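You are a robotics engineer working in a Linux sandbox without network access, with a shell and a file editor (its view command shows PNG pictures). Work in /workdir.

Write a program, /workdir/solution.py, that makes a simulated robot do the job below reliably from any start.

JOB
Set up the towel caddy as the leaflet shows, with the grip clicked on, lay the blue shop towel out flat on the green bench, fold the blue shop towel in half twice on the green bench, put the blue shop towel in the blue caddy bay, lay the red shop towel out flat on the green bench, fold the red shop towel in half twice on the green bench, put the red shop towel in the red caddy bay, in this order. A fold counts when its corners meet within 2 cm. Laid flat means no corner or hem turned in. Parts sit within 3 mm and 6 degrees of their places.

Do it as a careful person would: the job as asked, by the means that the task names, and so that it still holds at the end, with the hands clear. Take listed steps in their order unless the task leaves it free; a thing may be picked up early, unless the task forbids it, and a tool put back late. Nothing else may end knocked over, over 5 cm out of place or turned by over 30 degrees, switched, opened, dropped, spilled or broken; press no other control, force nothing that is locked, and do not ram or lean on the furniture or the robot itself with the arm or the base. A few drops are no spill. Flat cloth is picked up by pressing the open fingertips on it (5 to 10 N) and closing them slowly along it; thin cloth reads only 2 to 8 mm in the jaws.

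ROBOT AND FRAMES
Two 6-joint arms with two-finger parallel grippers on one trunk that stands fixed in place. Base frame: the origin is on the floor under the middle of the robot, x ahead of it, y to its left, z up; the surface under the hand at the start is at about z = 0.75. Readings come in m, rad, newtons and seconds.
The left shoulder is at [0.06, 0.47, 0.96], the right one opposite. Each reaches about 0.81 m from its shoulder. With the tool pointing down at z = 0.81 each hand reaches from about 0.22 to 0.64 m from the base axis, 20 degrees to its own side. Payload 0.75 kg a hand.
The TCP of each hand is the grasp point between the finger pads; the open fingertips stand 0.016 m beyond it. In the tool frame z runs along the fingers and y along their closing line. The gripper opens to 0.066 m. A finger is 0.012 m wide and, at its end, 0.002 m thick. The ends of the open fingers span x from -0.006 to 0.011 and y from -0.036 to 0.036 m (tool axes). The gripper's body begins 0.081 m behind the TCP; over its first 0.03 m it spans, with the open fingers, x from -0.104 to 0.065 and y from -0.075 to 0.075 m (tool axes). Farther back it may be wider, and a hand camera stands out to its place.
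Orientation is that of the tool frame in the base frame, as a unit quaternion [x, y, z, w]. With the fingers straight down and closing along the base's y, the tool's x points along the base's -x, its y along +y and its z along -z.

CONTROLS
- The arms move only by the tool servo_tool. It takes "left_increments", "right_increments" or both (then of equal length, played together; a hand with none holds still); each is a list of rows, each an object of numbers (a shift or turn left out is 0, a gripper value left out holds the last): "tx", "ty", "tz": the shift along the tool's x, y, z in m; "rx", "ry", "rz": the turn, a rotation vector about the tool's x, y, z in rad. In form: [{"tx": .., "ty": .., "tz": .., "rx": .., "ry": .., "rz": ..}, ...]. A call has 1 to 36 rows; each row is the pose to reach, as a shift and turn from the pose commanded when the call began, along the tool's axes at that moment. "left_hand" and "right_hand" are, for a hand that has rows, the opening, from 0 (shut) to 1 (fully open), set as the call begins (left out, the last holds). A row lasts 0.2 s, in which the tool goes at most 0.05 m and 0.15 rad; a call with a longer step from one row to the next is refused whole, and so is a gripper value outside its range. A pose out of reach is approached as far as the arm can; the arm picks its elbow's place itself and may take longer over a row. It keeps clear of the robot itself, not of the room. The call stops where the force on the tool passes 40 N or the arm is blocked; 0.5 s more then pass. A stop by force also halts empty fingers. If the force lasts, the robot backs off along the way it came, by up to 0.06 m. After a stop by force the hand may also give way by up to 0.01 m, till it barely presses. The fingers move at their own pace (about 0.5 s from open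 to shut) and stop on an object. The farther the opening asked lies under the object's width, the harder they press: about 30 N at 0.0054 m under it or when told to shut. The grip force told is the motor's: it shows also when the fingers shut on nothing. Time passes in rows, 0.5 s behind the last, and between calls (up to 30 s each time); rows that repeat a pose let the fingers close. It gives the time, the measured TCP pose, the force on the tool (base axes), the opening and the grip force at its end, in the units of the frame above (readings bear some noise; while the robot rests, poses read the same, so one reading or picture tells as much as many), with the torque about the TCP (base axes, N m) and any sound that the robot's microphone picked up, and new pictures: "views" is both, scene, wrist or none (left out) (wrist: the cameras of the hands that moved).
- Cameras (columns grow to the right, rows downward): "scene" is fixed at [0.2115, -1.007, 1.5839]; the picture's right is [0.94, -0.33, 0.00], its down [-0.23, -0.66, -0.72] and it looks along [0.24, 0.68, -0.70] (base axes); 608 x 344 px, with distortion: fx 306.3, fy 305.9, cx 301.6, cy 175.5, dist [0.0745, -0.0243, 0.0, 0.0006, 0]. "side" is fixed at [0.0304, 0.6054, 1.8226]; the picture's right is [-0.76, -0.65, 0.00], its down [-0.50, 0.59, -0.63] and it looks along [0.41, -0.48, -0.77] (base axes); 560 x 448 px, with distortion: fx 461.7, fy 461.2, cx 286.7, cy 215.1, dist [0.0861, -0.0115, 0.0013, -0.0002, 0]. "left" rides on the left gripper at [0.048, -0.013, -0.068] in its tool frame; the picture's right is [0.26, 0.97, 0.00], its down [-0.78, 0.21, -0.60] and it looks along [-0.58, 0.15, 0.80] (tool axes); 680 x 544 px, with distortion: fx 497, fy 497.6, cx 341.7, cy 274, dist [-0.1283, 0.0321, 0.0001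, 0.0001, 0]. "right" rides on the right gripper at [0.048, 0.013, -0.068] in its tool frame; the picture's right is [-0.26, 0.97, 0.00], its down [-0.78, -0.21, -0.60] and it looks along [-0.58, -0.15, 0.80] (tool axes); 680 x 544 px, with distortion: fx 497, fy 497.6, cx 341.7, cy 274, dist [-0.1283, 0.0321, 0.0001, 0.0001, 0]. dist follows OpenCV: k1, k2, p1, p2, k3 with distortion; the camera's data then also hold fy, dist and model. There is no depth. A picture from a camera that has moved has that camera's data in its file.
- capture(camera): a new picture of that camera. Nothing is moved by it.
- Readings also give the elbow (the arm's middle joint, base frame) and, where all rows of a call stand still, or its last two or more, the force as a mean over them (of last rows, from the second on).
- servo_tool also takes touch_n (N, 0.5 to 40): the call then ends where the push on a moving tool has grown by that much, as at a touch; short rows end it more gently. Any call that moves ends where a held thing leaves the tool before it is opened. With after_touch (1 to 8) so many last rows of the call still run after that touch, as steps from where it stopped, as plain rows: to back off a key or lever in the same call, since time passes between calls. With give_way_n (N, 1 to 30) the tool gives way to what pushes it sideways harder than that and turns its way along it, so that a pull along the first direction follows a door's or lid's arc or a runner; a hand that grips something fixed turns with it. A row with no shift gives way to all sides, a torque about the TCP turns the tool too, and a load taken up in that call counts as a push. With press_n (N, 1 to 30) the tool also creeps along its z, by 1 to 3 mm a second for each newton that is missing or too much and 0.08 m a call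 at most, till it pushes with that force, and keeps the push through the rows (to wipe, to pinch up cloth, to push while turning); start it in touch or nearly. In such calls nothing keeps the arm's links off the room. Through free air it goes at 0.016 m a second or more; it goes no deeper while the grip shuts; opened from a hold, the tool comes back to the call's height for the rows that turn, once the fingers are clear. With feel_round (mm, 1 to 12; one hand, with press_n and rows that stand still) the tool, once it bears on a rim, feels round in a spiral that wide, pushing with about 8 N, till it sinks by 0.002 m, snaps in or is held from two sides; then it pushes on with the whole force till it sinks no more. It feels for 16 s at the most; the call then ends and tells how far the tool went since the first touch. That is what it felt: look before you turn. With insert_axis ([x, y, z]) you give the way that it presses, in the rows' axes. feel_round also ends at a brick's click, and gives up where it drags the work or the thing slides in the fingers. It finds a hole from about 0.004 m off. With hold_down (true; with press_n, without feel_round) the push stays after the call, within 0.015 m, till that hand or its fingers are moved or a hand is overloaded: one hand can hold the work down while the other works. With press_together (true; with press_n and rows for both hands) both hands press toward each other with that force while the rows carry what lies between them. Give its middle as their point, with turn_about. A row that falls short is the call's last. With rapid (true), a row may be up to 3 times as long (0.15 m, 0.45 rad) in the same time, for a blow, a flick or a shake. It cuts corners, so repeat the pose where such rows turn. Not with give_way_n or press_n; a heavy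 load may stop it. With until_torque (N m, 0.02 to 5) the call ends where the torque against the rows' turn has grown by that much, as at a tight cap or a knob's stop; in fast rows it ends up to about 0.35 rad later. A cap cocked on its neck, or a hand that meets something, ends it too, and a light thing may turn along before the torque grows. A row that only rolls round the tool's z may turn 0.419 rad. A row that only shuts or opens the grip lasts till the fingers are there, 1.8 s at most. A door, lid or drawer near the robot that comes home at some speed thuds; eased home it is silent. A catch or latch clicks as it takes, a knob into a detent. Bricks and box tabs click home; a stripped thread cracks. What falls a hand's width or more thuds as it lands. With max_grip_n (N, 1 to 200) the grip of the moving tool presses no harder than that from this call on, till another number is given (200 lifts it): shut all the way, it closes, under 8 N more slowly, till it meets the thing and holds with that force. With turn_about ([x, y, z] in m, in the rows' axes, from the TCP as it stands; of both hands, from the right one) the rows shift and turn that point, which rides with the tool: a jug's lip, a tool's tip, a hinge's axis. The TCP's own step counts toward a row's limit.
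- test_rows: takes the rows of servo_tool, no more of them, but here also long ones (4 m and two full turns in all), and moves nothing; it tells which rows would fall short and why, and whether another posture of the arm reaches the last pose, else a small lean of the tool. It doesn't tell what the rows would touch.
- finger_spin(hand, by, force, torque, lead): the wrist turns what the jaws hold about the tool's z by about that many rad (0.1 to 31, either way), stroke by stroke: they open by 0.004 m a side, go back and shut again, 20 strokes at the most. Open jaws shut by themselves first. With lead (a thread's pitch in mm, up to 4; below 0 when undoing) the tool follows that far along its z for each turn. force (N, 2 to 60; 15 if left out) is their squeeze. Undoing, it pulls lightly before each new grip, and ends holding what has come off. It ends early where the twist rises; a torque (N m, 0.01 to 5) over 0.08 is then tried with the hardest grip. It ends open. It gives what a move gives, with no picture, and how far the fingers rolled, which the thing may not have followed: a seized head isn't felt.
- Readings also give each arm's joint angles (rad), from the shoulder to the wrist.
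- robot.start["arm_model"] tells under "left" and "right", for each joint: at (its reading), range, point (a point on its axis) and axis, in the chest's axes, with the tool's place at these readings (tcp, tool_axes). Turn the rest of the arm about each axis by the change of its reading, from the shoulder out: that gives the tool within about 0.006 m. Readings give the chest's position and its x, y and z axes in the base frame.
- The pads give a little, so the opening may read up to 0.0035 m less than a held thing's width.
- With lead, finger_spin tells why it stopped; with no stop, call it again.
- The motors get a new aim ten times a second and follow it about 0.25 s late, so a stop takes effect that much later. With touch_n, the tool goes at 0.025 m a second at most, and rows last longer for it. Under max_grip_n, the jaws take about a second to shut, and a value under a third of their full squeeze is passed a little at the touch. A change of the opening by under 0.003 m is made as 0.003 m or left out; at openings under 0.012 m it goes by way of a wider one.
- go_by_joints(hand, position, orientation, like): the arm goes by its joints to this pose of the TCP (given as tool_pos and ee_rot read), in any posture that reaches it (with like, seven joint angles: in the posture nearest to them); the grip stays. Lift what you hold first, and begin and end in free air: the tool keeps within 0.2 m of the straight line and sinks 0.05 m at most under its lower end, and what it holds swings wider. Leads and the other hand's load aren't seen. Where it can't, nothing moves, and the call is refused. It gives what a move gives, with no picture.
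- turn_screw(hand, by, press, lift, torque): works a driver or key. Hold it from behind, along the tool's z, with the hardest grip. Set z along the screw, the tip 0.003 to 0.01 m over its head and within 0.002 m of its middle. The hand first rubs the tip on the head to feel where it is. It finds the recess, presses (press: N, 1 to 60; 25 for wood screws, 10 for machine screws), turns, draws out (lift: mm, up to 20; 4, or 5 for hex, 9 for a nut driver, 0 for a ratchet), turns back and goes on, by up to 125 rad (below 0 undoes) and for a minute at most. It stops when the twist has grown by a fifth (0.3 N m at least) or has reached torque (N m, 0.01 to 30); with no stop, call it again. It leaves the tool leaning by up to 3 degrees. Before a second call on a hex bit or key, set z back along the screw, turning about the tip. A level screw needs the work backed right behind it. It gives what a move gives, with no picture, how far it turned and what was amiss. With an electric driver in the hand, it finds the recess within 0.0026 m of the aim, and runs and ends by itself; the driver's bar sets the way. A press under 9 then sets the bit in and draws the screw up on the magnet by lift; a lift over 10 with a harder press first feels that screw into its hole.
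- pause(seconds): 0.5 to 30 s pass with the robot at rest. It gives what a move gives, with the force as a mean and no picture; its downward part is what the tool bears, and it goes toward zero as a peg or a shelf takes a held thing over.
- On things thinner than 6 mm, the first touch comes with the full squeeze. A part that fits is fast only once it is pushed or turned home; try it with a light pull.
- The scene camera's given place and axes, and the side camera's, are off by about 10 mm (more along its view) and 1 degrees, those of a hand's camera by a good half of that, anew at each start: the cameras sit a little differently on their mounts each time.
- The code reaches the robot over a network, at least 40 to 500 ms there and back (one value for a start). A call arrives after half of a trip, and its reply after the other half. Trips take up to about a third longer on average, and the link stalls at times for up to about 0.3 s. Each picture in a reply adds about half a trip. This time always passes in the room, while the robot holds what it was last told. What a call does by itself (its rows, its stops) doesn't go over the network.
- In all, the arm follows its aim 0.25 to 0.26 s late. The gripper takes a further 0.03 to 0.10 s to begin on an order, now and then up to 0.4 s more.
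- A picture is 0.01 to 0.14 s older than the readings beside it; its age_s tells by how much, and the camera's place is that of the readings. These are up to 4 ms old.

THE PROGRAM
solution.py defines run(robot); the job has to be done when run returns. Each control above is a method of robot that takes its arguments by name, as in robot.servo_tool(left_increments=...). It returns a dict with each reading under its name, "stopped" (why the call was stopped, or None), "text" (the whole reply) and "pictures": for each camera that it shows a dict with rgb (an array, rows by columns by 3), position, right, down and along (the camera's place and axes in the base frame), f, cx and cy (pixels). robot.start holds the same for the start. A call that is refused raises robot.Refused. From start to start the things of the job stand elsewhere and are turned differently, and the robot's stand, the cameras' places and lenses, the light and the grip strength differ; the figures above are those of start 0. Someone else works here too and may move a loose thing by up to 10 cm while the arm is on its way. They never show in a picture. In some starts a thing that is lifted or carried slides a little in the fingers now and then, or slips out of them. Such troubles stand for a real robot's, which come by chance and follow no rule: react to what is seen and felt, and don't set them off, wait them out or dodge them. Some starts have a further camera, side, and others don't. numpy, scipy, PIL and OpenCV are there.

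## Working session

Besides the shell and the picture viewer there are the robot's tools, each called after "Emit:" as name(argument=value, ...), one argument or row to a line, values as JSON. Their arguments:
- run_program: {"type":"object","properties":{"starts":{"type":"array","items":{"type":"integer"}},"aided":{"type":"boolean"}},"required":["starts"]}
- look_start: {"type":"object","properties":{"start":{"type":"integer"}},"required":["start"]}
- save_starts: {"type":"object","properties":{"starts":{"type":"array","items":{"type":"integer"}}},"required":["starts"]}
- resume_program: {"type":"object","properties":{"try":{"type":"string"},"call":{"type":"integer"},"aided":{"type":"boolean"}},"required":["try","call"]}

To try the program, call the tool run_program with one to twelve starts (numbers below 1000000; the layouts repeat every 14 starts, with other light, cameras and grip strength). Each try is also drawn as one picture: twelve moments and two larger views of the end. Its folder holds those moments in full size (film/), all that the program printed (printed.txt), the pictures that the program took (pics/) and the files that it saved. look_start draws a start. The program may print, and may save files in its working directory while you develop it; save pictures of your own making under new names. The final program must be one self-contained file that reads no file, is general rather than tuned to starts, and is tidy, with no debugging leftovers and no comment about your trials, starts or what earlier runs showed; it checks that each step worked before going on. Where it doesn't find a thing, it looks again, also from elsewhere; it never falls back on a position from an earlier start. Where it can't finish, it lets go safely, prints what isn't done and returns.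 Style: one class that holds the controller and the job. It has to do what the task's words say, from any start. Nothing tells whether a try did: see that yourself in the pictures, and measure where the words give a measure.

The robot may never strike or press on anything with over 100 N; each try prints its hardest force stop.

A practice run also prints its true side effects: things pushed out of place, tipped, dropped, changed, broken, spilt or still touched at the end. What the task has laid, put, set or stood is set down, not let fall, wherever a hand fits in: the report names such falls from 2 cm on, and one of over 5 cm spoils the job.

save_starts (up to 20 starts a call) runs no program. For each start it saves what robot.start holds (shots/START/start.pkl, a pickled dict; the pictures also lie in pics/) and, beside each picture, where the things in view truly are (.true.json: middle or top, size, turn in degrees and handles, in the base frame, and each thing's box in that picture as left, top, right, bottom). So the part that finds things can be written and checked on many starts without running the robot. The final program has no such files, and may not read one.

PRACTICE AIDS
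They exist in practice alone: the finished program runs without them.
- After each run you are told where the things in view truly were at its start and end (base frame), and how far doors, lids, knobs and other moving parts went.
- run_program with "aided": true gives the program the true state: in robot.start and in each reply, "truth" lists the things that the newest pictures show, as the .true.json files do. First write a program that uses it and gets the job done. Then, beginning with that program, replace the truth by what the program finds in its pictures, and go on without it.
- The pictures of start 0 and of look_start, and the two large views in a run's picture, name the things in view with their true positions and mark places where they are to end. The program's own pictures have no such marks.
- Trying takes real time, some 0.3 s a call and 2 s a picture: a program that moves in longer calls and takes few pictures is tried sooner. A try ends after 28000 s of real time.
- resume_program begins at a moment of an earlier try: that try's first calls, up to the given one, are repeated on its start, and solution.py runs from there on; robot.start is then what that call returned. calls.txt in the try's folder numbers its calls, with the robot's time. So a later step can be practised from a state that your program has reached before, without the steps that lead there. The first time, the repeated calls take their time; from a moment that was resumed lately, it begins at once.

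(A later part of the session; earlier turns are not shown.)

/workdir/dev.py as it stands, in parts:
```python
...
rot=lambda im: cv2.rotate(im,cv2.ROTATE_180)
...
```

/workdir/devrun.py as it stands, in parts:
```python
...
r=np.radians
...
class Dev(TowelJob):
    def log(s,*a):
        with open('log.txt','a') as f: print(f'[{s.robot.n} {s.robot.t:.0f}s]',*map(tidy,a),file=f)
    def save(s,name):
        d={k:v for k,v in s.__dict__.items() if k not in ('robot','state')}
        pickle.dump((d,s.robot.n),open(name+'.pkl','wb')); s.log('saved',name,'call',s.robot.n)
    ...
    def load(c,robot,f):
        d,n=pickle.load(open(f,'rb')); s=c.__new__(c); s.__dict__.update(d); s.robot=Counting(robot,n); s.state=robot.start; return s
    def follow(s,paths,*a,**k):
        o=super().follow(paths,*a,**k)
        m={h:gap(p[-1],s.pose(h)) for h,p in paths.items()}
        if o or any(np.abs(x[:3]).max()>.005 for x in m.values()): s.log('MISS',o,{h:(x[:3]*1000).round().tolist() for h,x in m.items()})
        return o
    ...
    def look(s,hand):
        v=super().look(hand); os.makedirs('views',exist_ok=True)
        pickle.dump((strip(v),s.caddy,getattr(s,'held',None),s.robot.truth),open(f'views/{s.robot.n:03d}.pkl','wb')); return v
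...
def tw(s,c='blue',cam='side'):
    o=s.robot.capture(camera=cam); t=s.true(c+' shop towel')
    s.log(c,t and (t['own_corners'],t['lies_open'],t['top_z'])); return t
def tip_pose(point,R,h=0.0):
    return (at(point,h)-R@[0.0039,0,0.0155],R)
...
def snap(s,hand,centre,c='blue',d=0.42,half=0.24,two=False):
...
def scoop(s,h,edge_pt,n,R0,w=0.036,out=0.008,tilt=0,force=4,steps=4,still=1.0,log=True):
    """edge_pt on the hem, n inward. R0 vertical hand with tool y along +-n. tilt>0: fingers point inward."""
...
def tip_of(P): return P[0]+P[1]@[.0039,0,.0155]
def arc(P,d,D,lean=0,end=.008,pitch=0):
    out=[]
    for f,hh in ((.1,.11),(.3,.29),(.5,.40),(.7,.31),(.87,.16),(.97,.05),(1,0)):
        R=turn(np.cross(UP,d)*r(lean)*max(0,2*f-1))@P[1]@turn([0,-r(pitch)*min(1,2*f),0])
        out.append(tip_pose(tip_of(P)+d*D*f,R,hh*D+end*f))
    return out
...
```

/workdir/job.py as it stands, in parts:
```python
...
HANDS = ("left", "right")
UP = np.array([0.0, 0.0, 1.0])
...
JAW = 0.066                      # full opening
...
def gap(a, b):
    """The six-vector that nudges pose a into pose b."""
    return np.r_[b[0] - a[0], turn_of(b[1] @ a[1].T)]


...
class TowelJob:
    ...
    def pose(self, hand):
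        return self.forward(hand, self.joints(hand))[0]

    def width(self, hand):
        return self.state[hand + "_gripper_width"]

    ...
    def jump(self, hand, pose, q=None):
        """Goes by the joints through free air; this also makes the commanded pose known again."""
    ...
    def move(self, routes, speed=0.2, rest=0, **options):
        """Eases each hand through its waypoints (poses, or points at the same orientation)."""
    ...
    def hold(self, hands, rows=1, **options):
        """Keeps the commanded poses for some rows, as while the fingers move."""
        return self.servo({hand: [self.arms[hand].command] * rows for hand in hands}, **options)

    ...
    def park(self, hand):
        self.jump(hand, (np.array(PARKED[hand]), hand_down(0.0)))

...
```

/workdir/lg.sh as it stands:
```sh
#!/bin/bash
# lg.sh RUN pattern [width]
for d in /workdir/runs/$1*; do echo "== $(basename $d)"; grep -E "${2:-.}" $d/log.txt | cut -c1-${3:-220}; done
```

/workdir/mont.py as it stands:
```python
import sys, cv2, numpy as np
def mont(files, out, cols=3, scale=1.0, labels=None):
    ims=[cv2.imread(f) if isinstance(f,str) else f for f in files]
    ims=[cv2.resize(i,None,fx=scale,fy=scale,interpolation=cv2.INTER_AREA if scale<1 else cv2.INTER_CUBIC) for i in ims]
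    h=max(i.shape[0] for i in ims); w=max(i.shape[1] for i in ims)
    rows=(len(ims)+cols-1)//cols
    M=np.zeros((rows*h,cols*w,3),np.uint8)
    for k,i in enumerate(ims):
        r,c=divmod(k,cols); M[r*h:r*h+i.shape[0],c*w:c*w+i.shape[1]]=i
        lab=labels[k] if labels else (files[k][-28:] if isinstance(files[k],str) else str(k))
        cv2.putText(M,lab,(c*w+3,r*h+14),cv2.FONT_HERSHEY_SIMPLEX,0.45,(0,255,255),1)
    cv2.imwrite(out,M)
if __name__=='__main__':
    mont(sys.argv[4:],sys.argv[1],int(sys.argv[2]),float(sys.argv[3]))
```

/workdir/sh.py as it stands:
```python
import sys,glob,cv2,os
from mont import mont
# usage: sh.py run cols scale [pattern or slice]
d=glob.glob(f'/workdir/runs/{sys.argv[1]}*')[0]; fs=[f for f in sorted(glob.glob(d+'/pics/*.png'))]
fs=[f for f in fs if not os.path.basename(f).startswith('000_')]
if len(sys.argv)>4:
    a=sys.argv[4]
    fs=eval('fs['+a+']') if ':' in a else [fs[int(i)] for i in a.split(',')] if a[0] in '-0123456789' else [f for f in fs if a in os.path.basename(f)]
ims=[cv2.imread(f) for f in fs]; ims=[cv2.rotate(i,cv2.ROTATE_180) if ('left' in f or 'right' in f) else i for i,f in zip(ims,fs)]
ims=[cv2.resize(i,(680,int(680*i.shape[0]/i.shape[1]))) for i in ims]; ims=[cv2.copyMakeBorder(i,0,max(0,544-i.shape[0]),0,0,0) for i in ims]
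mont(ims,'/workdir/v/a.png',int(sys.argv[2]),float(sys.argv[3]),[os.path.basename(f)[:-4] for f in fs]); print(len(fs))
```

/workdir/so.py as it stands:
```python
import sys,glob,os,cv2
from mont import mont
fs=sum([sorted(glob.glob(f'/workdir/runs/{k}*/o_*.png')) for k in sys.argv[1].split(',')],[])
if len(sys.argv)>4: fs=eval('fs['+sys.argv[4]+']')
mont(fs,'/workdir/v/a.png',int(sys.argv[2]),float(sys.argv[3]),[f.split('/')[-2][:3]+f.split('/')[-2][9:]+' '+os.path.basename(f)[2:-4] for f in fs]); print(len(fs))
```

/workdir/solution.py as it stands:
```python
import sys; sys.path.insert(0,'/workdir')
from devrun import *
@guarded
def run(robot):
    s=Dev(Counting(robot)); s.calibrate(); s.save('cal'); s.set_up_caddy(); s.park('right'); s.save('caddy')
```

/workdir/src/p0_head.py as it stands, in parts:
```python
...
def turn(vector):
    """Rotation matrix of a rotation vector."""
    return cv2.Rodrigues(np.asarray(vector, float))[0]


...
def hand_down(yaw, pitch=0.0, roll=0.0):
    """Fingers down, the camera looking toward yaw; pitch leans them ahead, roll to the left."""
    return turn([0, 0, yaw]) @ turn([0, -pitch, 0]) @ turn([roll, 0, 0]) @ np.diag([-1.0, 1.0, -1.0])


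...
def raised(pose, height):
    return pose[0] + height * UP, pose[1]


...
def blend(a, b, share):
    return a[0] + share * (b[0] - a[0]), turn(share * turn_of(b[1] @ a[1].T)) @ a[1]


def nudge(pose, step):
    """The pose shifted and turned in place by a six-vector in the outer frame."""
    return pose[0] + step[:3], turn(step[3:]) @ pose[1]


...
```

View /workdir/v/a.png

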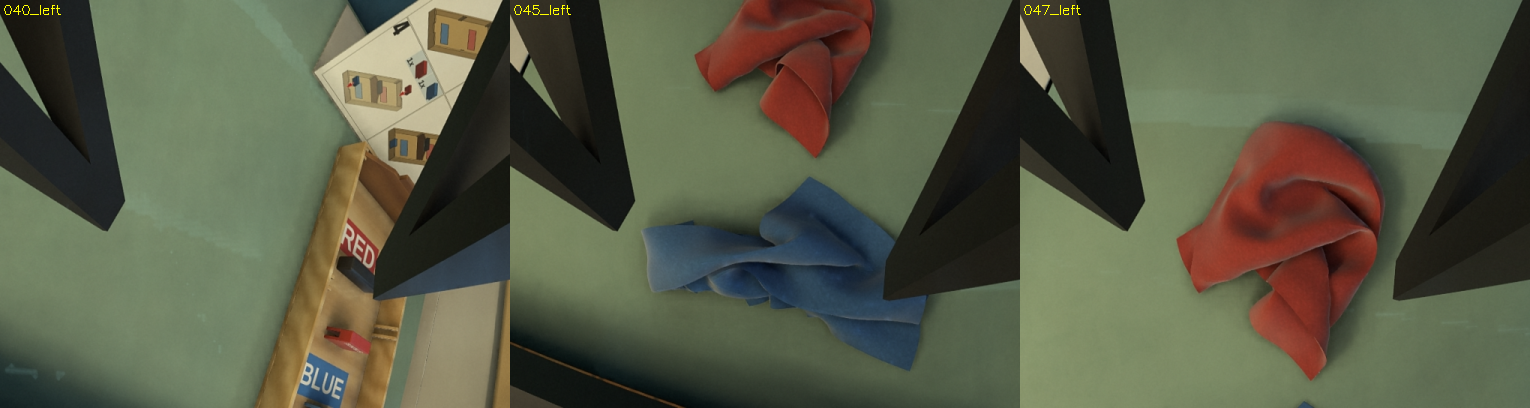

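```bash
cd /workdir && for r in 016 017 018 019; do echo "=== $r"; tail -n +4 runs/${r}_start0/solution.py | cut -c1-220; cut -c1-200 runs/${r}_start0/log.txt | head -24; done; python3 so.py 019 2 1
```

```text
=== 016
def run(robot):
    s=Dev.load(robot,'/workdir/runs/014_start0/flat2.pkl'); tw(s); C=corners(s)
    X=np.array([1.,0,0]); Y=np.array([0,1.,0])
    s.log(robot.start['text'])
    G=two(.3,.05,.12,lean=20,pitch=20)
    for h in G: s.jump(h,(G[h][0]+.1*UP,G[h][1]))
    s.move(G)
    for x in (.27,.25,.23):
        s.move(two(x,.04,.12,lean=20,pitch=20)); s.log(x,s.state['text'])
    s.robot.capture(camera='scene');s.robot.capture(camera='side')
[89 0s] blue ([[0.543, 0.137, 0.76], [0.54, -0.138, 0.751], [0.275, -0.14, 0.765], [0.275, 0.132, 0.751]], 0.97, 0.765)
[89 0s] time_s: 160.5
left_tool_pos: [0.2723, 0.3985, 1.0527]
left_ee_rot: [0.005, 1.0, 0.009, 0.01]
left_contact_force: [7.6, -4.9, 6.6]
left_torque: [0.19, 0.33, -0.01]
left_gripper_width: 0.066
left_gripper_force: 0.1
left_joint angles: [0.346, -0.456, 0.0, 2.037, -0.023, 1.548, 0.335]
left_elbow: [-0.0141, 0.496, 1.2559]
right_tool_pos: [0.2687, -0.454, 1.0801]
right_ee_rot: [0.021, 1.0, -0.016, 0.0]
right_contact_force: [9.6, 1.1, 3.4]
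right_torque: [-0.01, 0.03, 0.07]
right_gripper_width: 0.066
right_gripper_force: 0.1
right_joint angles: [0.108, -0.489, 0.0, 1.97, -0.033, 1.667, 0.147]
right_elbow: [-0.0281, -0.48, 1.253]
chest position: [0.0, -0.0001, 0.9599]
chest axes: [[1.0, 0.0, 0.0], [0.0, 1.0, 0.0], [0.0, 0.0, 1.0]]
[93 169s] 0.27 time_s: 168.6
left_tool_pos: [0.2614, 0.1187, 0.8057]
left_ee_rot: [0.713, 0.657, -0.004, 0.246]
left_contact_force: [6.0, -10.0, -6.5]
=== 017
@guarded
def run(robot):
    s=Dev(Counting(robot)); s.park('left'); s.park('right'); first=True
    for h,y in (('left',.12),('left',.3),('right',-.39)):
      for z in (.77,.85,1.0):
        out=[]
        for yaw,pitch,lean in ((0,0,0),(-90,0,0),(90,0,0),(-90,20,20),(0,30,0),(0,-20,0),(-90,0,-20),(150,0,0)):
            R=turn([0,-r(lean),0])@hand_down(r(yaw),r(pitch)); c=s.read_pose(h)
            poses=[(np.array([.36,y,1.0]),R)]+[(np.array([x,y,z]),R) for x in np.r_[.34,np.arange(.30,.0,-.01)]]
            rows=[dict(zip(("tx","ty","tz","rx","ry","rz"),map(float,(*p,*turn_of(q))))) for p,q in (compose(invert(c),P) for P in poses)]
            t=robot.test_rows(**{h+'_increments':rows})['text']
            if first: s.log(t); first=False
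            m=re.search(r'row[s]? (\d+)',t); k=int(m.group(1)) if m else 0
            out.append(f"{poses[k-1][0][0]:.2f}{'b' if 'body' in t else '?'}")
        s.log(h,y,z,out)
[2 4s] left hand would fall short: row 14, 15, 16, 17, 18, 19, 20, 21, 22, 23, 24, 25, 26, 27, 28, 29, 30, 31, 32 (row 14: the arm would meet the robot's body; short by 0.013 m and 0.0 rad; no clear p
[2 4s] left 0.12 0.77 ['0.19b', '0.23b', '0.23b', '0.27b', '0.26b', '0.18b', '0.21b', '0.36?']
[2 4s] left 0.12 0.85 ['0.08b', '0.09b', '0.09b', '0.20b', '0.15b', '0.08b', '0.14b', '0.36?']
[2 4s] left 0.12 1.0 ['0.01?', '0.01?', '0.08?', '0.01?', '0.01?', '0.01?', '0.01?', '0.36?']
[2 4s] left 0.3 0.77 ['0.19b', '0.23b', '0.23b', '0.34?', '0.26b', '0.18b', '0.21b', '0.36?']
[2 4s] left 0.3 0.85 ['0.15b', '0.17b', '0.17b', '0.20b', '0.17b', '0.14b', '0.14b', '0.36?']
[2 4s] left 0.3 1.0 ['0.01?', '0.01?', '0.07?', '0.01?', '0.01?', '0.01?', '0.01?', '0.36?']
[2 4s] right -0.39 0.77 ['0.19b', '0.23b', '0.23b', '0.34?', '0.26b', '0.18b', '0.21b', '0.22b']
[2 4s] right -0.39 0.85 ['0.18b', '0.20b', '0.20b', '0.22?', '0.20b', '0.17b', '0.18b', '0.20b']
[2 4s] right -0.39 1.0 ['0.01?', '0.06?', '0.01?', '0.14?', '0.10b', '0.01?', '0.01?', '0.01?']
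=== 018
def run(robot):
    s=Dev.load(robot,'/workdir/runs/015_start0/fold1.pkl'); tw(s); C=corners(s)
    X=np.array([1.,0,0]); Y=np.array([0,1.,0])
    x=(C[:,0].mean()+.055)
    for h,y,n,kw in (('right',C[1:3,1].min(),Y,dict(still=1)),('left',C[[0,3],1].max(),-Y,dict(tilt=30,still=1))):
        P=scoop(s,h,np.array([x,y,0]),n,hand_down(0),**kw)
        s.move({h:[P[0]+.03*UP+.02*n,P[0]+.07*UP+.06*n]},speed=.1); s.log(s.width(h)); tw(s); s.look(h)
        s.move({h:[P[0]+.03*UP+.02*n,P[0]+.005*UP]},speed=.1); s.hold([h],2,grip={h:.4}); s.move({h:[P[0]+.01*UP-.02*n,P[0]+.1*UP-.02*n]}); s.park(h)
    tw(s)
[104 0s] blue ([[0.26, 0.137, 0.759], [0.279, -0.135, 0.772], [0.272, -0.143, 0.755], [0.255, 0.13, 0.751]], 0.49, 0.772)
[107 193s] pressed [1.0913 0.9909 1.6897]
[114 200s] shut [ 2.2227 -0.6995  2.2448] 0.0025 12.7
[116 203s] 0.0024
[117 203s] blue ([[0.257, 0.134, 0.758], [0.281, -0.062, 0.835], [0.281, -0.08, 0.831], [0.255, 0.129, 0.751]], 0.4, 0.835)
[125 217s] pressed [-1.2204  1.4257 -1.8082]
[127 219s] MISS None {'left': [-1.0, 5.0, -1.0]} ["left joints allow a turn about the tool's z of: [2.793, -3.316]"]
[128 220s] MISS None {'left': [-1.0, 7.0, -1.0]} ["left joints allow a turn about the tool's z of: [2.793, -3.316]"]
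[130 222s] MISS stopped in row 1 (left hand): the force on the tool passed its limit at 40 N (the readings are from after the stop); the commanded pose is now the measured one {'left': [0.0, 7.0, -1.0
[133 225s] MISS stopped in row 1 (left hand): the force on the tool passed its limit at 40 N (the readings are from after the stop); the commanded pose is now the measured one {'left': [-0.0, 1.0, 0.0
[133 225s] shut [-0.1594  1.1216  0.48  ] 0.0129 0.0
[136 229s] 0.014
[137 229s] blue ([[0.258, 0.111, 0.758], [0.285, -0.157, 0.773], [0.278, -0.169, 0.761], [0.256, 0.107, 0.751]], 0.49, 0.773)
[143 238s] blue ([[0.258, 0.111, 0.758], [0.285, -0.157, 0.773], [0.278, -0.169, 0.761], [0.256, 0.107, 0.751]], 0.49, 0.773)
=== 019
def run(robot):
    s=Dev.load(robot,'/workdir/runs/015_start0/fold1.pkl'); tw(s); C=corners(s)
    X=np.array([1.,0,0]); Y=np.array([0,1.,0]); h='right'
    x=(C[:,0].mean()+.06); yr=C[1:3,1].min(); yl=C[[0,3],1].mean()
    P=scoop(s,h,np.array([x,yr,0]),Y,hand_down(0),steps=3,log=False)
    A=arc(P,Y,yl-.018-tip_of(P)[1],lean=-18,end=.014,pitch=15)
    s.move({h:A},speed=.12); s.log(s.width(h)); s.look(h); tw(s)
    s.hold([h],2,grip={h:.7}); s.look(h); s.move({h:s.pose(h)[0]+[0,-.01,.1]}); s.hold([h],1,grip={h:1})
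    snap(s,h,[.34,0.05],half=.15,d=.3); s.save('fold2'); C=corners(s)
    ys=C[:,1].mean()-.133
    P=scoop(s,h,np.array([C[:,0].mean()+.065,ys,0]),Y,hand_down(0),w=.044,steps=3)
    T=tip_of(P); s.move({h:[P[0]+[0,0.02,.04],P[0]+[0,.05,.12],P[0]+[0,.03,.17]]},speed=.12); s.log(s.width(h)); tw(s); s.look(h)
    s.jump('left',(np.array([.42,.25,.88]),hand_down(r(-100),r(35)))); s.look('left'); s.park('left')
    s.move({h:[P[0]+[0,-.0,.14],P[0]+[0,-.06,.10],P[0]+[0,-.13,.04],P[0]+[0,-.17,.012]]},speed=.12); tw(s)
    s.hold([h],2,grip={h:.7}); s.move({h:s.pose(h)[0]+[0,0,.1]}); s.hold([h],1,grip={h:1})
    snap(s,h,[.34,-.1],half=.15,d=.3)
[104 0s] blue ([[0.26, 0.137, 0.759], [0.279, -0.135, 0.772], [0.272, -0.143, 0.755], [0.255, 0.13, 0.751]], 0.49, 0.772)
[107 193s] pressed [0.2639 0.726  1.8121]
[109 196s] MISS stopped in row 1 (right hand): the held thing left the tool; the commanded pose is now the measured one {'right': [2.0, -1.0, 2.0]} ["right joints allow a turn about the tool's z of: [
[111 200s] shut [ 2.3999 -0.8416  1.9854] 0.0016 30.0
[112 203s] 0.0016
[114 203s] blue ([[0.255, 0.133, 0.755], [0.319, 0.1, 0.754], [0.228, -0.02, 0.751], [0.255, 0.128, 0.751]], 0.32, 0.786)
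[120 212s] blue [[0.255, 0.133, 0.755], [0.32, 0.099, 0.753], [0.222, -0.018, 0.751], [0.255, 0.128, 0.751]] 0.33 0.781
[120 212s] saved fold2 call 120
[123 218s] pressed [-0.9602 -0.0386  1.2613]
[128 224s] shut [1.9856 0.2353 1.449 ] 0.0031 3.8
[130 228s] 0.0019
[131 228s] blue ([[0.316, 0.064, 0.753], [0.369, 0.037, 0.761], [0.237, 0.039, 0.862], [0.29, 0.013, 0.751]], 0.12, 0.928)
[137 238s] blue ([[0.343, 0.025, 0.755], [0.389, -0.011, 0.753], [0.227, -0.138, 0.751], [0.299, -0.024, 0.751]], 0.36, 0.787)
[142 245s] blue [[0.343, 0.025, 0.755], [0.388, -0.01, 0.753], [0.221, -0.15, 0.752], [0.299, -0.024, 0.751]] 0.37 0.786
2
```

View /workdir/v/a.png

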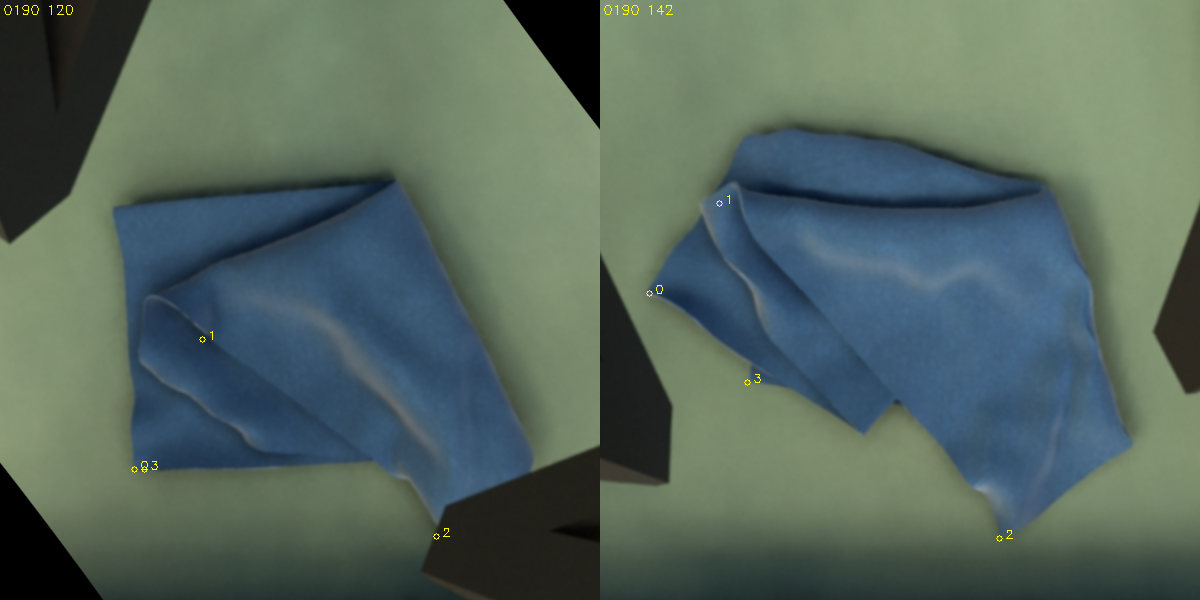

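```bash
cd /workdir
cat >> devrun.py <<'EOF'
X=np.array([1.,0,0]); Y=np.array([0,1.,0])
def pat(s,h,p,force=8,yaw=0,pitch=0,z=.002):
    P=tip_pose(p,hand_down(r(yaw),r(pitch)),z)
    s.jump(h,raised(P,.07)); s.move({h:raised(P,.03)},grip={h:0})
    s.follow({h:[raised(P,z) for z in (.018,.008,.002,0,0,0,0)]},forces={h:np.outer([0,0,0,.4,.8,1,1],-force*UP)})
    s.log('pat',gap(P,s.pose(h))[:3]*1000); s.move({h:raised(P,.07)})
def cs(s,c='blue'):
    t=tw(s,c); C=np.array(t['own_corners']); return C
EOF
cat > solution.py <<'EOF'
import sys; sys.path.insert(0,'/workdir')
from devrun import *
@guarded
def run(robot):
    s=Dev.load(robot,'/workdir/runs/015_start0/fold1.pkl'); C=cs(s); h='right'
    pat(s,h,C[1]+[.008,.008,0]); C=cs(s)
    x=(C[:,0].mean()+.055); yr=C[1:3,1].min(); yl=C[[0,3],1].mean()
    P=scoop(s,h,np.array([x,yr,0]),Y,hand_down(0),steps=4,tilt=4,log=False); s.look(h)
    A=arc(P,Y,yl-.018-tip_of(P)[1],lean=-18,end=.014,pitch=0)
    s.move({h:A[:3]},speed=.12); s.log(s.width(h)); s.look(h); tw(s)
    s.move({h:A[3:]},speed=.12); s.log(s.width(h)); s.look(h); tw(s)
    s.hold([h],2,grip={h:.5}); s.move({h:s.pose(h)[0]+[0,0,.1]}); s.hold([h],1,grip={h:1})
    snap(s,h,[.34,0.05],half=.15,d=.3); s.save('fold2'); s.park(h)
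EOF
```

```text
(no output)
```

Emit:
resume_program(
  try="015_start0",
  call=103,
  aided=true,
)

```text
start 0: the program ran to its end; ended at 223 s after 26 calls; force stops 0; side effects: none; picture: runs/027_start0/film.png
truly, at the start (base frame, m): towel caddy middle [0.417, -0.388, 0.772], turned -86.0 degrees; caddy divider middle [0.607, -0.374, 0.792], turned -86.0 degrees; blue name clip middle [0.28, -0.398, 0.776], turned -86.0 degrees; red name clip middle [0.375, -0.391, 0.776], turned -86.0 degrees; divider grip middle [0.467, -0.384, 0.769], turned -86.0 degrees; blue shop towel middle [0.297, 0.231, 0.768], its own corners [[0.32, 0.31, 0.751], [0.263, 0.245, 0.751], [0.245, 0.111, 0.751], [0.38, 0.222, 0.751]], 24% lying open; green bench top [0.52, -0.05, 0.75], turned -90.0 degrees; blue caddy bay top [0.318, -0.395, 0.756], turned -86.0 degrees; red shop towel middle [0.499, 0.257, 0.767], its own corners [[0.396, 0.22, 0.752], [0.456, 0.223, 0.751], [0.594, 0.3, 0.751], [0.478, 0.359, 0.751]], 28% lying open; red caddy bay top [0.511, -0.381, 0.756], turned -86.0 degrees
truly, at the end (base frame, m): towel caddy middle [0.417, -0.388, 0.772], turned -86.0 degrees; caddy divider middle [0.607, -0.374, 0.792], turned -86.0 degrees; blue name clip middle [0.28, -0.398, 0.776], turned -86.0 degrees; red name clip middle [0.375, -0.391, 0.776], turned -86.0 degrees; divider grip middle [0.467, -0.384, 0.769], turned -86.0 degrees; blue shop towel middle [0.326, 0.079, 0.757], its own corners [[0.249, 0.139, 0.755], [0.272, 0.151, 0.761], [0.291, 0.142, 0.762], [0.251, 0.136, 0.751]], 26% lying open; green bench top [0.52, -0.05, 0.75], turned -90.0 degrees; blue caddy bay top [0.318, -0.395, 0.756], turned -86.0 degrees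; red shop towel middle [0.499, 0.257, 0.767], its own corners [[0.396, 0.22, 0.752], [0.456, 0.223, 0.751], [0.594, 0.3, 0.751], [0.478, 0.359, 0.751]], 28% lying open; red caddy bay top [0.511, -0.381, 0.756], turned -86.0 degrees; mug middle [0.39, -0.77, 0.972], turned -120.0 degrees; mug middle [0.57, -0.75, 0.972], turned -160.0 degrees
```

```bash
cd /workdir; ./lg.sh 027 . 200; python3 sh.py 027 4 0.55
```

```text
== 027_start0
[104 0s] blue [[[0.26, 0.137, 0.759], [0.279, -0.135, 0.772], [0.272, -0.143, 0.755], [0.255, 0.13, 0.751]], 0.49, 0.772]
[107 193s] pat [-0.0723, -0.506, 0.0692]
[109 195s] blue [[[0.259, 0.137, 0.759], [0.275, -0.138, 0.769], [0.271, -0.145, 0.754], [0.255, 0.13, 0.751]], 0.5, 0.769]
[112 200s] pressed [-0.721, -1.4, 0.2]
[116 205s] shut [2.3, -0.528, 2.2] 0.0081 27.7
[118 208s] 0.0026
[120 208s] blue [[[0.255, 0.131, 0.758], [0.273, -0.003, 0.864], [0.287, -0.029, 0.854], [0.253, 0.126, 0.751]], 0.32, 0.864]
[121 212s] 0.0026
[123 212s] blue [[[0.249, 0.139, 0.755], [0.278, 0.139, 0.78], [0.298, 0.123, 0.771], [0.251, 0.135, 0.751]], 0.26, 0.783]
[128 219s] blue [[0.249, 0.139, 0.755], [0.272, 0.151, 0.761], [0.291, 0.142, 0.762], [0.251, 0.136, 0.751]] 0.26 0.782
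[128 219s] saved fold2 call 128
9
```

View /workdir/v/a.png

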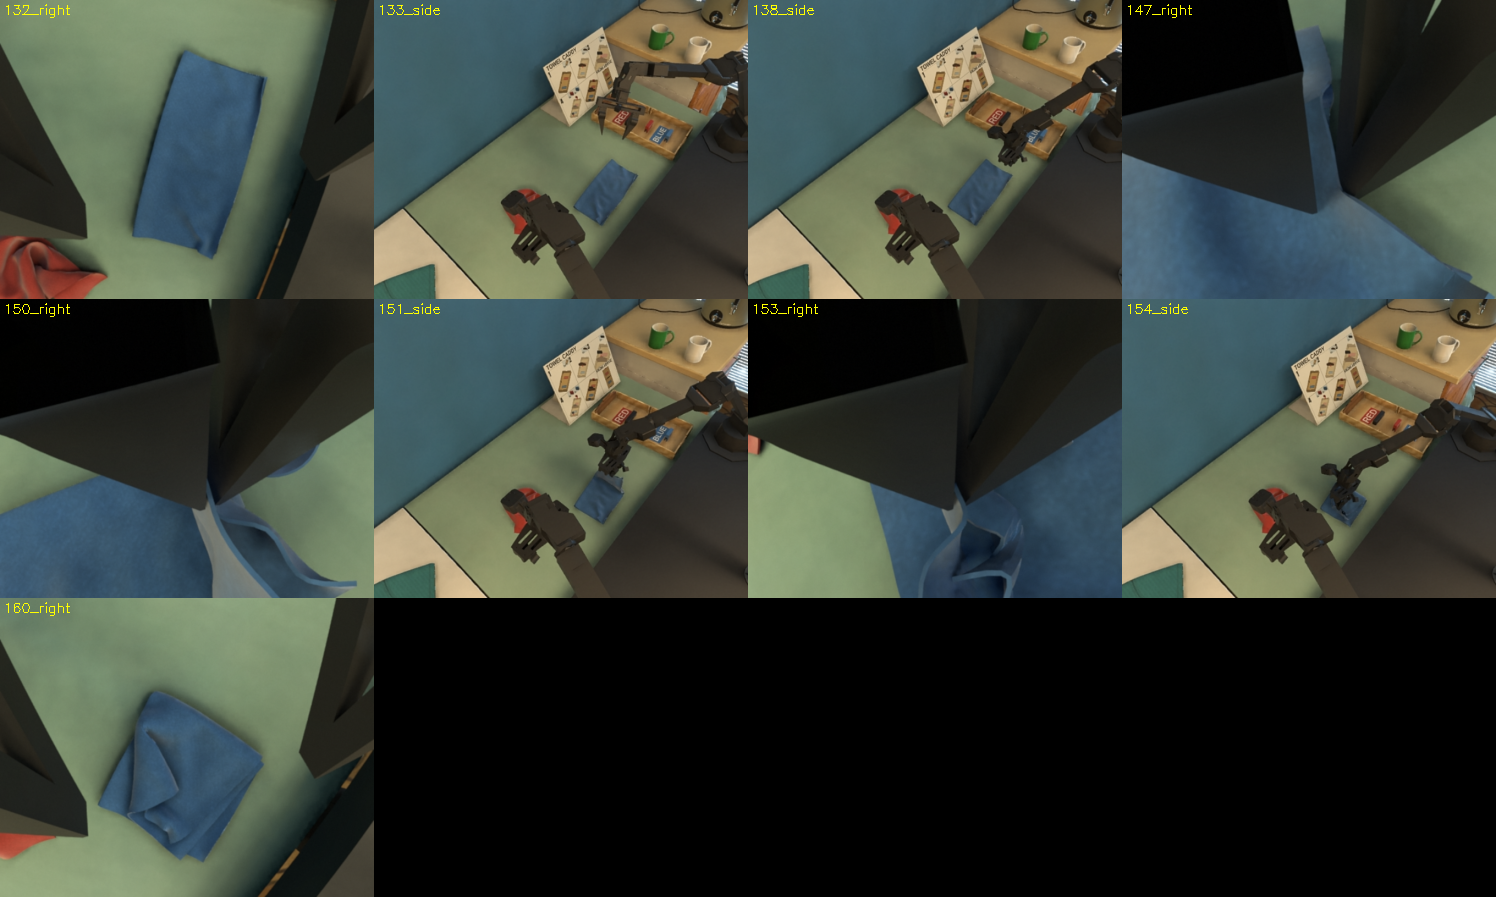

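```bash
cd /workdir && python3 - <<'EOF'
from dev import *
ims=[cv2.imread('runs/027_start0/o_128.png')]+[cv2.resize(rot(cv2.imread(f'runs/027_start0/pics/{n}_right.png')),(750,600)) for n in (153,)]
cv2.imwrite('v/a.png',np.hstack(ims))
EOF
```

```text
(no output)
```

View /workdir/v/a.png

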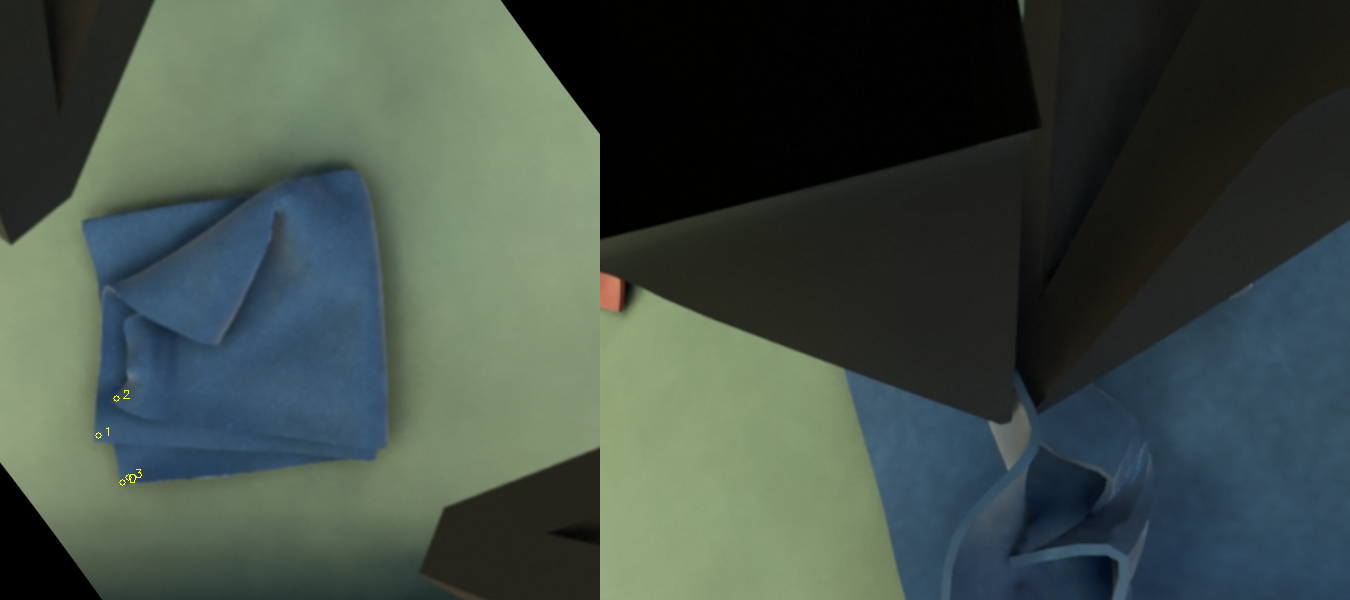

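```bash
cd /workdir && cat >> devrun.py <<'EOF'
def slide(s,h,p0,yaw0,p1,yaw1,force=3,n=14,opening=1.0,z=.002):
    P=tip_pose(p0,hand_down(r(yaw0)),z); Q=tip_pose(p1,hand_down(r(yaw1)),z)
    s.jump(h,raised(P,.07)); s.move({h:raised(P,.03)},grip={h:opening})
    s.follow({h:[raised(P,z) for z in (.018,.008,.002,0,0)]},forces={h:np.outer([0,0,0,.5,1],-force*UP)})
    s.log('down',gap(P,s.pose(h))[:3]*1000)
    s.follow({h:[blend(P,Q,k/n) for k in range(1,n+1)]+[Q]},forces={h:-force*UP})
    s.log('slid',gap(Q,s.pose(h))*1000); s.move({h:raised(Q,.07)})
EOF
cat > solution.py <<'EOF'
import sys; sys.path.insert(0,'/workdir')
from devrun import *
@guarded
def run(robot):
    s=Dev.load(robot,'/workdir/runs/015_start0/fold1.pkl'); C=cs(s); h='right'
    slide(s,h,[.325,0],0,[.325,-.085],0); C=cs(s)
    snap(s,h,[.34,-0.08],half=.2,d=.38)
    slide(s,h,[.325,-.085],0,[.38,-.06],90,n=20); C=cs(s)
    snap(s,h,[.38,-0.06],half=.2,d=.38); s.park(h)
EOF
```

```text
(no output)
```

Emit:
resume_program(
  try="015_start0",
  call=103,
  aided=true,
)

```text
start 0: the program ran to its end; ended at 219 s after 18 calls; force stops 0; side effects: none; picture: runs/028_start0/film.png
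truly, at the start (base frame, m): towel caddy middle [0.417, -0.388, 0.772], turned -86.0 degrees; caddy divider middle [0.607, -0.374, 0.792], turned -86.0 degrees; blue name clip middle [0.28, -0.398, 0.776], turned -86.0 degrees; red name clip middle [0.375, -0.391, 0.776], turned -86.0 degrees; divider grip middle [0.467, -0.384, 0.769], turned -86.0 degrees; blue shop towel middle [0.297, 0.231, 0.768], its own corners [[0.32, 0.31, 0.751], [0.263, 0.245, 0.751], [0.245, 0.111, 0.751], [0.38, 0.222, 0.751]], 24% lying open; green bench top [0.52, -0.05, 0.75], turned -90.0 degrees; blue caddy bay top [0.318, -0.395, 0.756], turned -86.0 degrees; red shop towel middle [0.499, 0.257, 0.767], its own corners [[0.396, 0.22, 0.752], [0.456, 0.223, 0.751], [0.594, 0.3, 0.751], [0.478, 0.359, 0.751]], 28% lying open; red caddy bay top [0.511, -0.381, 0.756], turned -86.0 degrees
truly, at the end (base frame, m): towel caddy middle [0.417, -0.388, 0.772], turned -86.0 degrees; caddy divider middle [0.607, -0.374, 0.792], turned -86.0 degrees; blue name clip middle [0.28, -0.398, 0.776], turned -86.0 degrees; red name clip middle [0.375, -0.391, 0.776], turned -86.0 degrees; divider grip middle [0.467, -0.384, 0.769], turned -86.0 degrees; blue shop towel middle [0.379, -0.06, 0.754], its own corners [[0.238, -0.121, 0.759], [0.512, -0.114, 0.772], [0.519, -0.12, 0.755], [0.244, -0.123, 0.751]], 49% lying open; green bench top [0.52, -0.05, 0.75], turned -90.0 degrees; blue caddy bay top [0.318, -0.395, 0.756], turned -86.0 degrees; red shop towel middle [0.499, 0.257, 0.767], its own corners [[0.396, 0.22, 0.752], [0.456, 0.223, 0.751], [0.594, 0.3, 0.751], [0.478, 0.359, 0.751]], 28% lying open; red caddy bay top [0.511, -0.381, 0.756], turned -86.0 degrees; mug middle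 [0.39, -0.77, 0.972], turned -120.0 degrees; mug middle [0.57, -0.75, 0.972], turned -160.0 degrees
```

```bash
cd /workdir; ./lg.sh 028 . 200; python3 so.py 028 2 0.8
```

```text
== 028_start0
[104 0s] blue [[[0.26, 0.137, 0.759], [0.279, -0.135, 0.772], [0.272, -0.143, 0.755], [0.255, 0.13, 0.751]], 0.49, 0.772]
[107 192s] down [-0.0201, -0.457, -0.533]
[108 196s] slid [-0.508, 0.551, -0.0809, 2.3, 4.2, -0.382]
[110 198s] blue [[[0.26, 0.054, 0.759], [0.278, -0.22, 0.772], [0.272, -0.227, 0.755], [0.255, 0.047, 0.751]], 0.49, 0.772]
[112 200s] blue [[0.26, 0.054, 0.759], [0.278, -0.22, 0.772], [0.272, -0.227, 0.755], [0.255, 0.047, 0.751]] 0.49 0.772
[115 206s] down [0.0808, 0.124, -0.394]
[116 212s] slid [-0.132, -1.4, -0.352, -4.0, -1.2, -4.7]
[118 213s] blue [[[0.238, -0.121, 0.759], [0.512, -0.114, 0.772], [0.519, -0.12, 0.755], [0.244, -0.123, 0.751]], 0.49, 0.772]
[120 216s] blue [[0.238, -0.121, 0.759], [0.512, -0.114, 0.772], [0.519, -0.12, 0.755], [0.244, -0.123, 0.751]] 0.49 0.772
2
```

View /workdir/v/a.png

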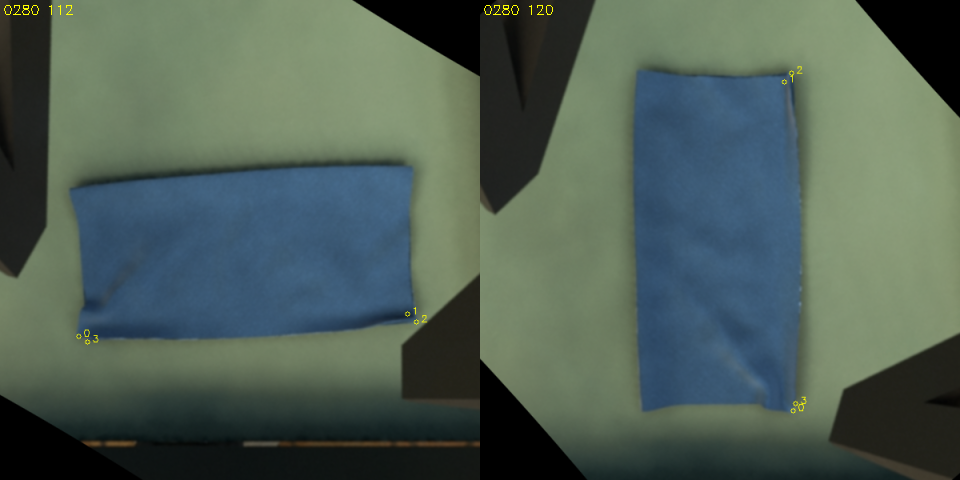

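```bash
cd /workdir
cat >> devrun.py <<'EOF'
def low(point,R,h=0.0):
    """tool pose with the fingertips' middle over point and their lowest corner at height h"""
    P=tip_pose(point,R,h); return raised(P,.005*abs(R[2,0]))
def scoop2(s,G,n,w=0.036,out=0.008,tilt=4,force=4,steps=4,jump=True):
    """G: hand -> (point on hem, R0)"""
    def at_width(h,wk):
        R=turn(np.cross(n,UP)*r(tilt))@G[h][1]
        return low(G[h][0]+n*(-out+w-wk/2),R,wk/2*np.sin(r(tilt)))
    P={h:at_width(h,w) for h in G}
    if jump:
        for h in G: s.jump(h,nudge(P[h],np.r_[0,.03*(1 if h=='left' else -1),.08,0,0,0]))
    s.move({h:raised(P[h],.03) for h in G},grip={h:w/JAW for h in G})
    s.follow({h:[raised(P[h],z) for z in (0.018,0.008,0.002,0,0,0)] for h in G},forces={h:np.outer([0,0,0,.4,.8,1],-force*UP) for h in G})
    s.log('pressed',[gap(P[h],s.pose(h))[:3]*1000 for h in G])
    for wk in np.linspace(w,0.006,steps+1)[1:]:
        P={h:at_width(h,wk) for h in G}; s.follow({h:[P[h]] for h in G},forces={h:-force*UP for h in G},grip={h:wk/JAW if wk>.0061 else 0 for h in G},max_grip_n=30)
    s.hold(list(G),2)
    s.log('shut',[(gap(P[h],s.pose(h))[:3]*1000,s.width(h)) for h in G])
    return P
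def arc2(P,T,lean=20,end=.008,shape=((.1,.11),(.3,.29),(.5,.40),(.7,.31),(.87,.16),(.97,.05),(1,0))):
    a=tip_of(P); d=np.r_[(T-a)[:2],0]; D=np.linalg.norm(d)
    return [low(a+d*f,turn(np.cross(UP,d/D)*r(lean)*max(0,2*f-1))@P[1],hh*D+end*f) for f,hh in shape]
EOF
cat > solution.py <<'EOF'
import sys; sys.path.insert(0,'/workdir')
from devrun import *
@guarded
def run(robot):
    s=Dev.load(robot,'/workdir/runs/015_start0/fold1.pkl'); h='right'
    slide(s,h,[.325,0],0,[.405,-.0],87,n=16); C=cs(s); s.park(h)
    xf=C[1:3,0].max(); yc=C[1:3,1].mean()+.064; xn=C[[0,3],0].mean(); yn=C[[0,3],1].mean()+.064
    G={h:(np.array([xf,yc+sd*.044,0]),hand_down(-sd*np.pi/2,r(35))) for h,sd in (('left',1),('right',-1))}
    P=scoop2(s,G,-X); s.look('left'); s.look('right')
    A={h:arc2(P[h],np.array([xn+.026,tip_of(P[h])[1]+yn-yc,0]),end=.012) for h in G}
    s.move({h:A[h][:3] for h in G},speed=.12); s.log([s.width(h) for h in G]); s.look('left'); s.look('right'); tw(s)
    s.move({h:A[h][3:] for h in G},speed=.12); s.look('left'); s.look('right'); tw(s)
    s.hold(HANDS,2,grip={h:.5 for h in G}); tw(s); s.move({h:s.pose(h)[0]+[0,.04*(1 if h=='left' else -1),.1] for h in G}); s.hold(HANDS,1,grip={h:1 for h in G}); s.park('left')
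    snap(s,'right',[.34,0.0],half=.15,d=.3); s.save('fold2'); s.park('right')
EOF
```

```text
(no output)
```

Emit:
resume_program(
  try="015_start0",
  call=103,
  aided=true,
)

```text
start 0: the program ran to its end; ended at 242 s after 34 calls; force stops 0; side effects: none; picture: runs/029_start0/film.png
truly, at the start (base frame, m): towel caddy middle [0.417, -0.388, 0.772], turned -86.0 degrees; caddy divider middle [0.607, -0.374, 0.792], turned -86.0 degrees; blue name clip middle [0.28, -0.398, 0.776], turned -86.0 degrees; red name clip middle [0.375, -0.391, 0.776], turned -86.0 degrees; divider grip middle [0.467, -0.384, 0.769], turned -86.0 degrees; blue shop towel middle [0.297, 0.231, 0.768], its own corners [[0.32, 0.31, 0.751], [0.263, 0.245, 0.751], [0.245, 0.111, 0.751], [0.38, 0.222, 0.751]], 24% lying open; green bench top [0.52, -0.05, 0.75], turned -90.0 degrees; blue caddy bay top [0.318, -0.395, 0.756], turned -86.0 degrees; red shop towel middle [0.499, 0.257, 0.767], its own corners [[0.396, 0.22, 0.752], [0.456, 0.223, 0.751], [0.594, 0.3, 0.751], [0.478, 0.359, 0.751]], 28% lying open; red caddy bay top [0.511, -0.381, 0.756], turned -86.0 degrees
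truly, at the end (base frame, m): towel caddy middle [0.417, -0.388, 0.772], turned -86.0 degrees; caddy divider middle [0.607, -0.374, 0.792], turned -86.0 degrees; blue name clip middle [0.28, -0.398, 0.776], turned -86.0 degrees; red name clip middle [0.375, -0.391, 0.776], turned -86.0 degrees; divider grip middle [0.467, -0.384, 0.769], turned -86.0 degrees; blue shop towel middle [0.331, 0.005, 0.755], its own corners [[0.261, -0.061, 0.751], [0.273, -0.066, 0.756], [0.278, -0.061, 0.762], [0.266, -0.061, 0.751]], 26% lying open; green bench top [0.52, -0.05, 0.75], turned -90.0 degrees; blue caddy bay top [0.318, -0.395, 0.756], turned -86.0 degrees; red shop towel middle [0.499, 0.257, 0.767], its own corners [[0.396, 0.22, 0.752], [0.456, 0.223, 0.751], [0.594, 0.3, 0.751], [0.478, 0.359, 0.751]], 28% lying open; red caddy bay top [0.511, -0.381, 0.756], turned -86.0 degrees; mug middle [0.39, -0.77, 0.972], turned -120.0 degrees; mug middle [0.57, -0.75, 0.972], turned -160.0 degrees
```

```bash
cd /workdir; ./lg.sh 029 . 200; python3 - <<'EOF'
from dev import *
fs=[f for f in sorted(glob.glob('runs/029_start0/pics/*.png')) if 'left' in f or 'right' in f][1:-1]
ims=[rot(cv2.imread(f)) for f in fs]+[cv2.resize(cv2.imread(f),(544,544)) for f in glob.glob('runs/029_start0/o_*.png')]
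ims=[cv2.copyMakeBorder(i,0,0,0,680-i.shape[1],0) for i in ims]
mont(ims,'v/a.png',4,.6)
EOF
```

```text
== 029_start0
[106 192s] down [-0.321, -0.368, -0.444]
[107 196s] slid [-0.983, -0.443, -0.24, -3.1, 4.8, -2.3]
[109 198s] blue [[[0.261, -0.053, 0.759], [0.534, -0.058, 0.772], [0.541, -0.065, 0.755], [0.267, -0.057, 0.751]], 0.48, 0.772]
[114 210s] pressed [[1.2, -0.0193, -1.8], [1.2, 0.509, 0.0112]]
[119 217s] shut [[[-1.1, 1.3, 0.156], 0.0074], [[0.315, -0.754, 1.8], 0.0055]]
[122 221s] [0.0072, 0.0025]
[125 221s] blue [[[0.263, -0.055, 0.758], [0.399, -0.068, 0.862], [0.407, -0.062, 0.858], [0.268, -0.058, 0.751]], 0.3, 0.862]
[129 225s] blue [[[0.262, -0.057, 0.754], [0.284, -0.063, 0.772], [0.291, -0.058, 0.772], [0.267, -0.058, 0.751]], 0.27, 0.774]
[131 229s] blue [[[0.262, -0.059, 0.751], [0.274, -0.063, 0.756], [0.28, -0.059, 0.765], [0.268, -0.058, 0.751]], 0.27, 0.775]
[136 239s] blue [[0.261, -0.061, 0.751], [0.273, -0.066, 0.756], [0.278, -0.061, 0.762], [0.266, -0.061, 0.751]] 0.26 0.775
[136 239s] saved fold2 call 136
```

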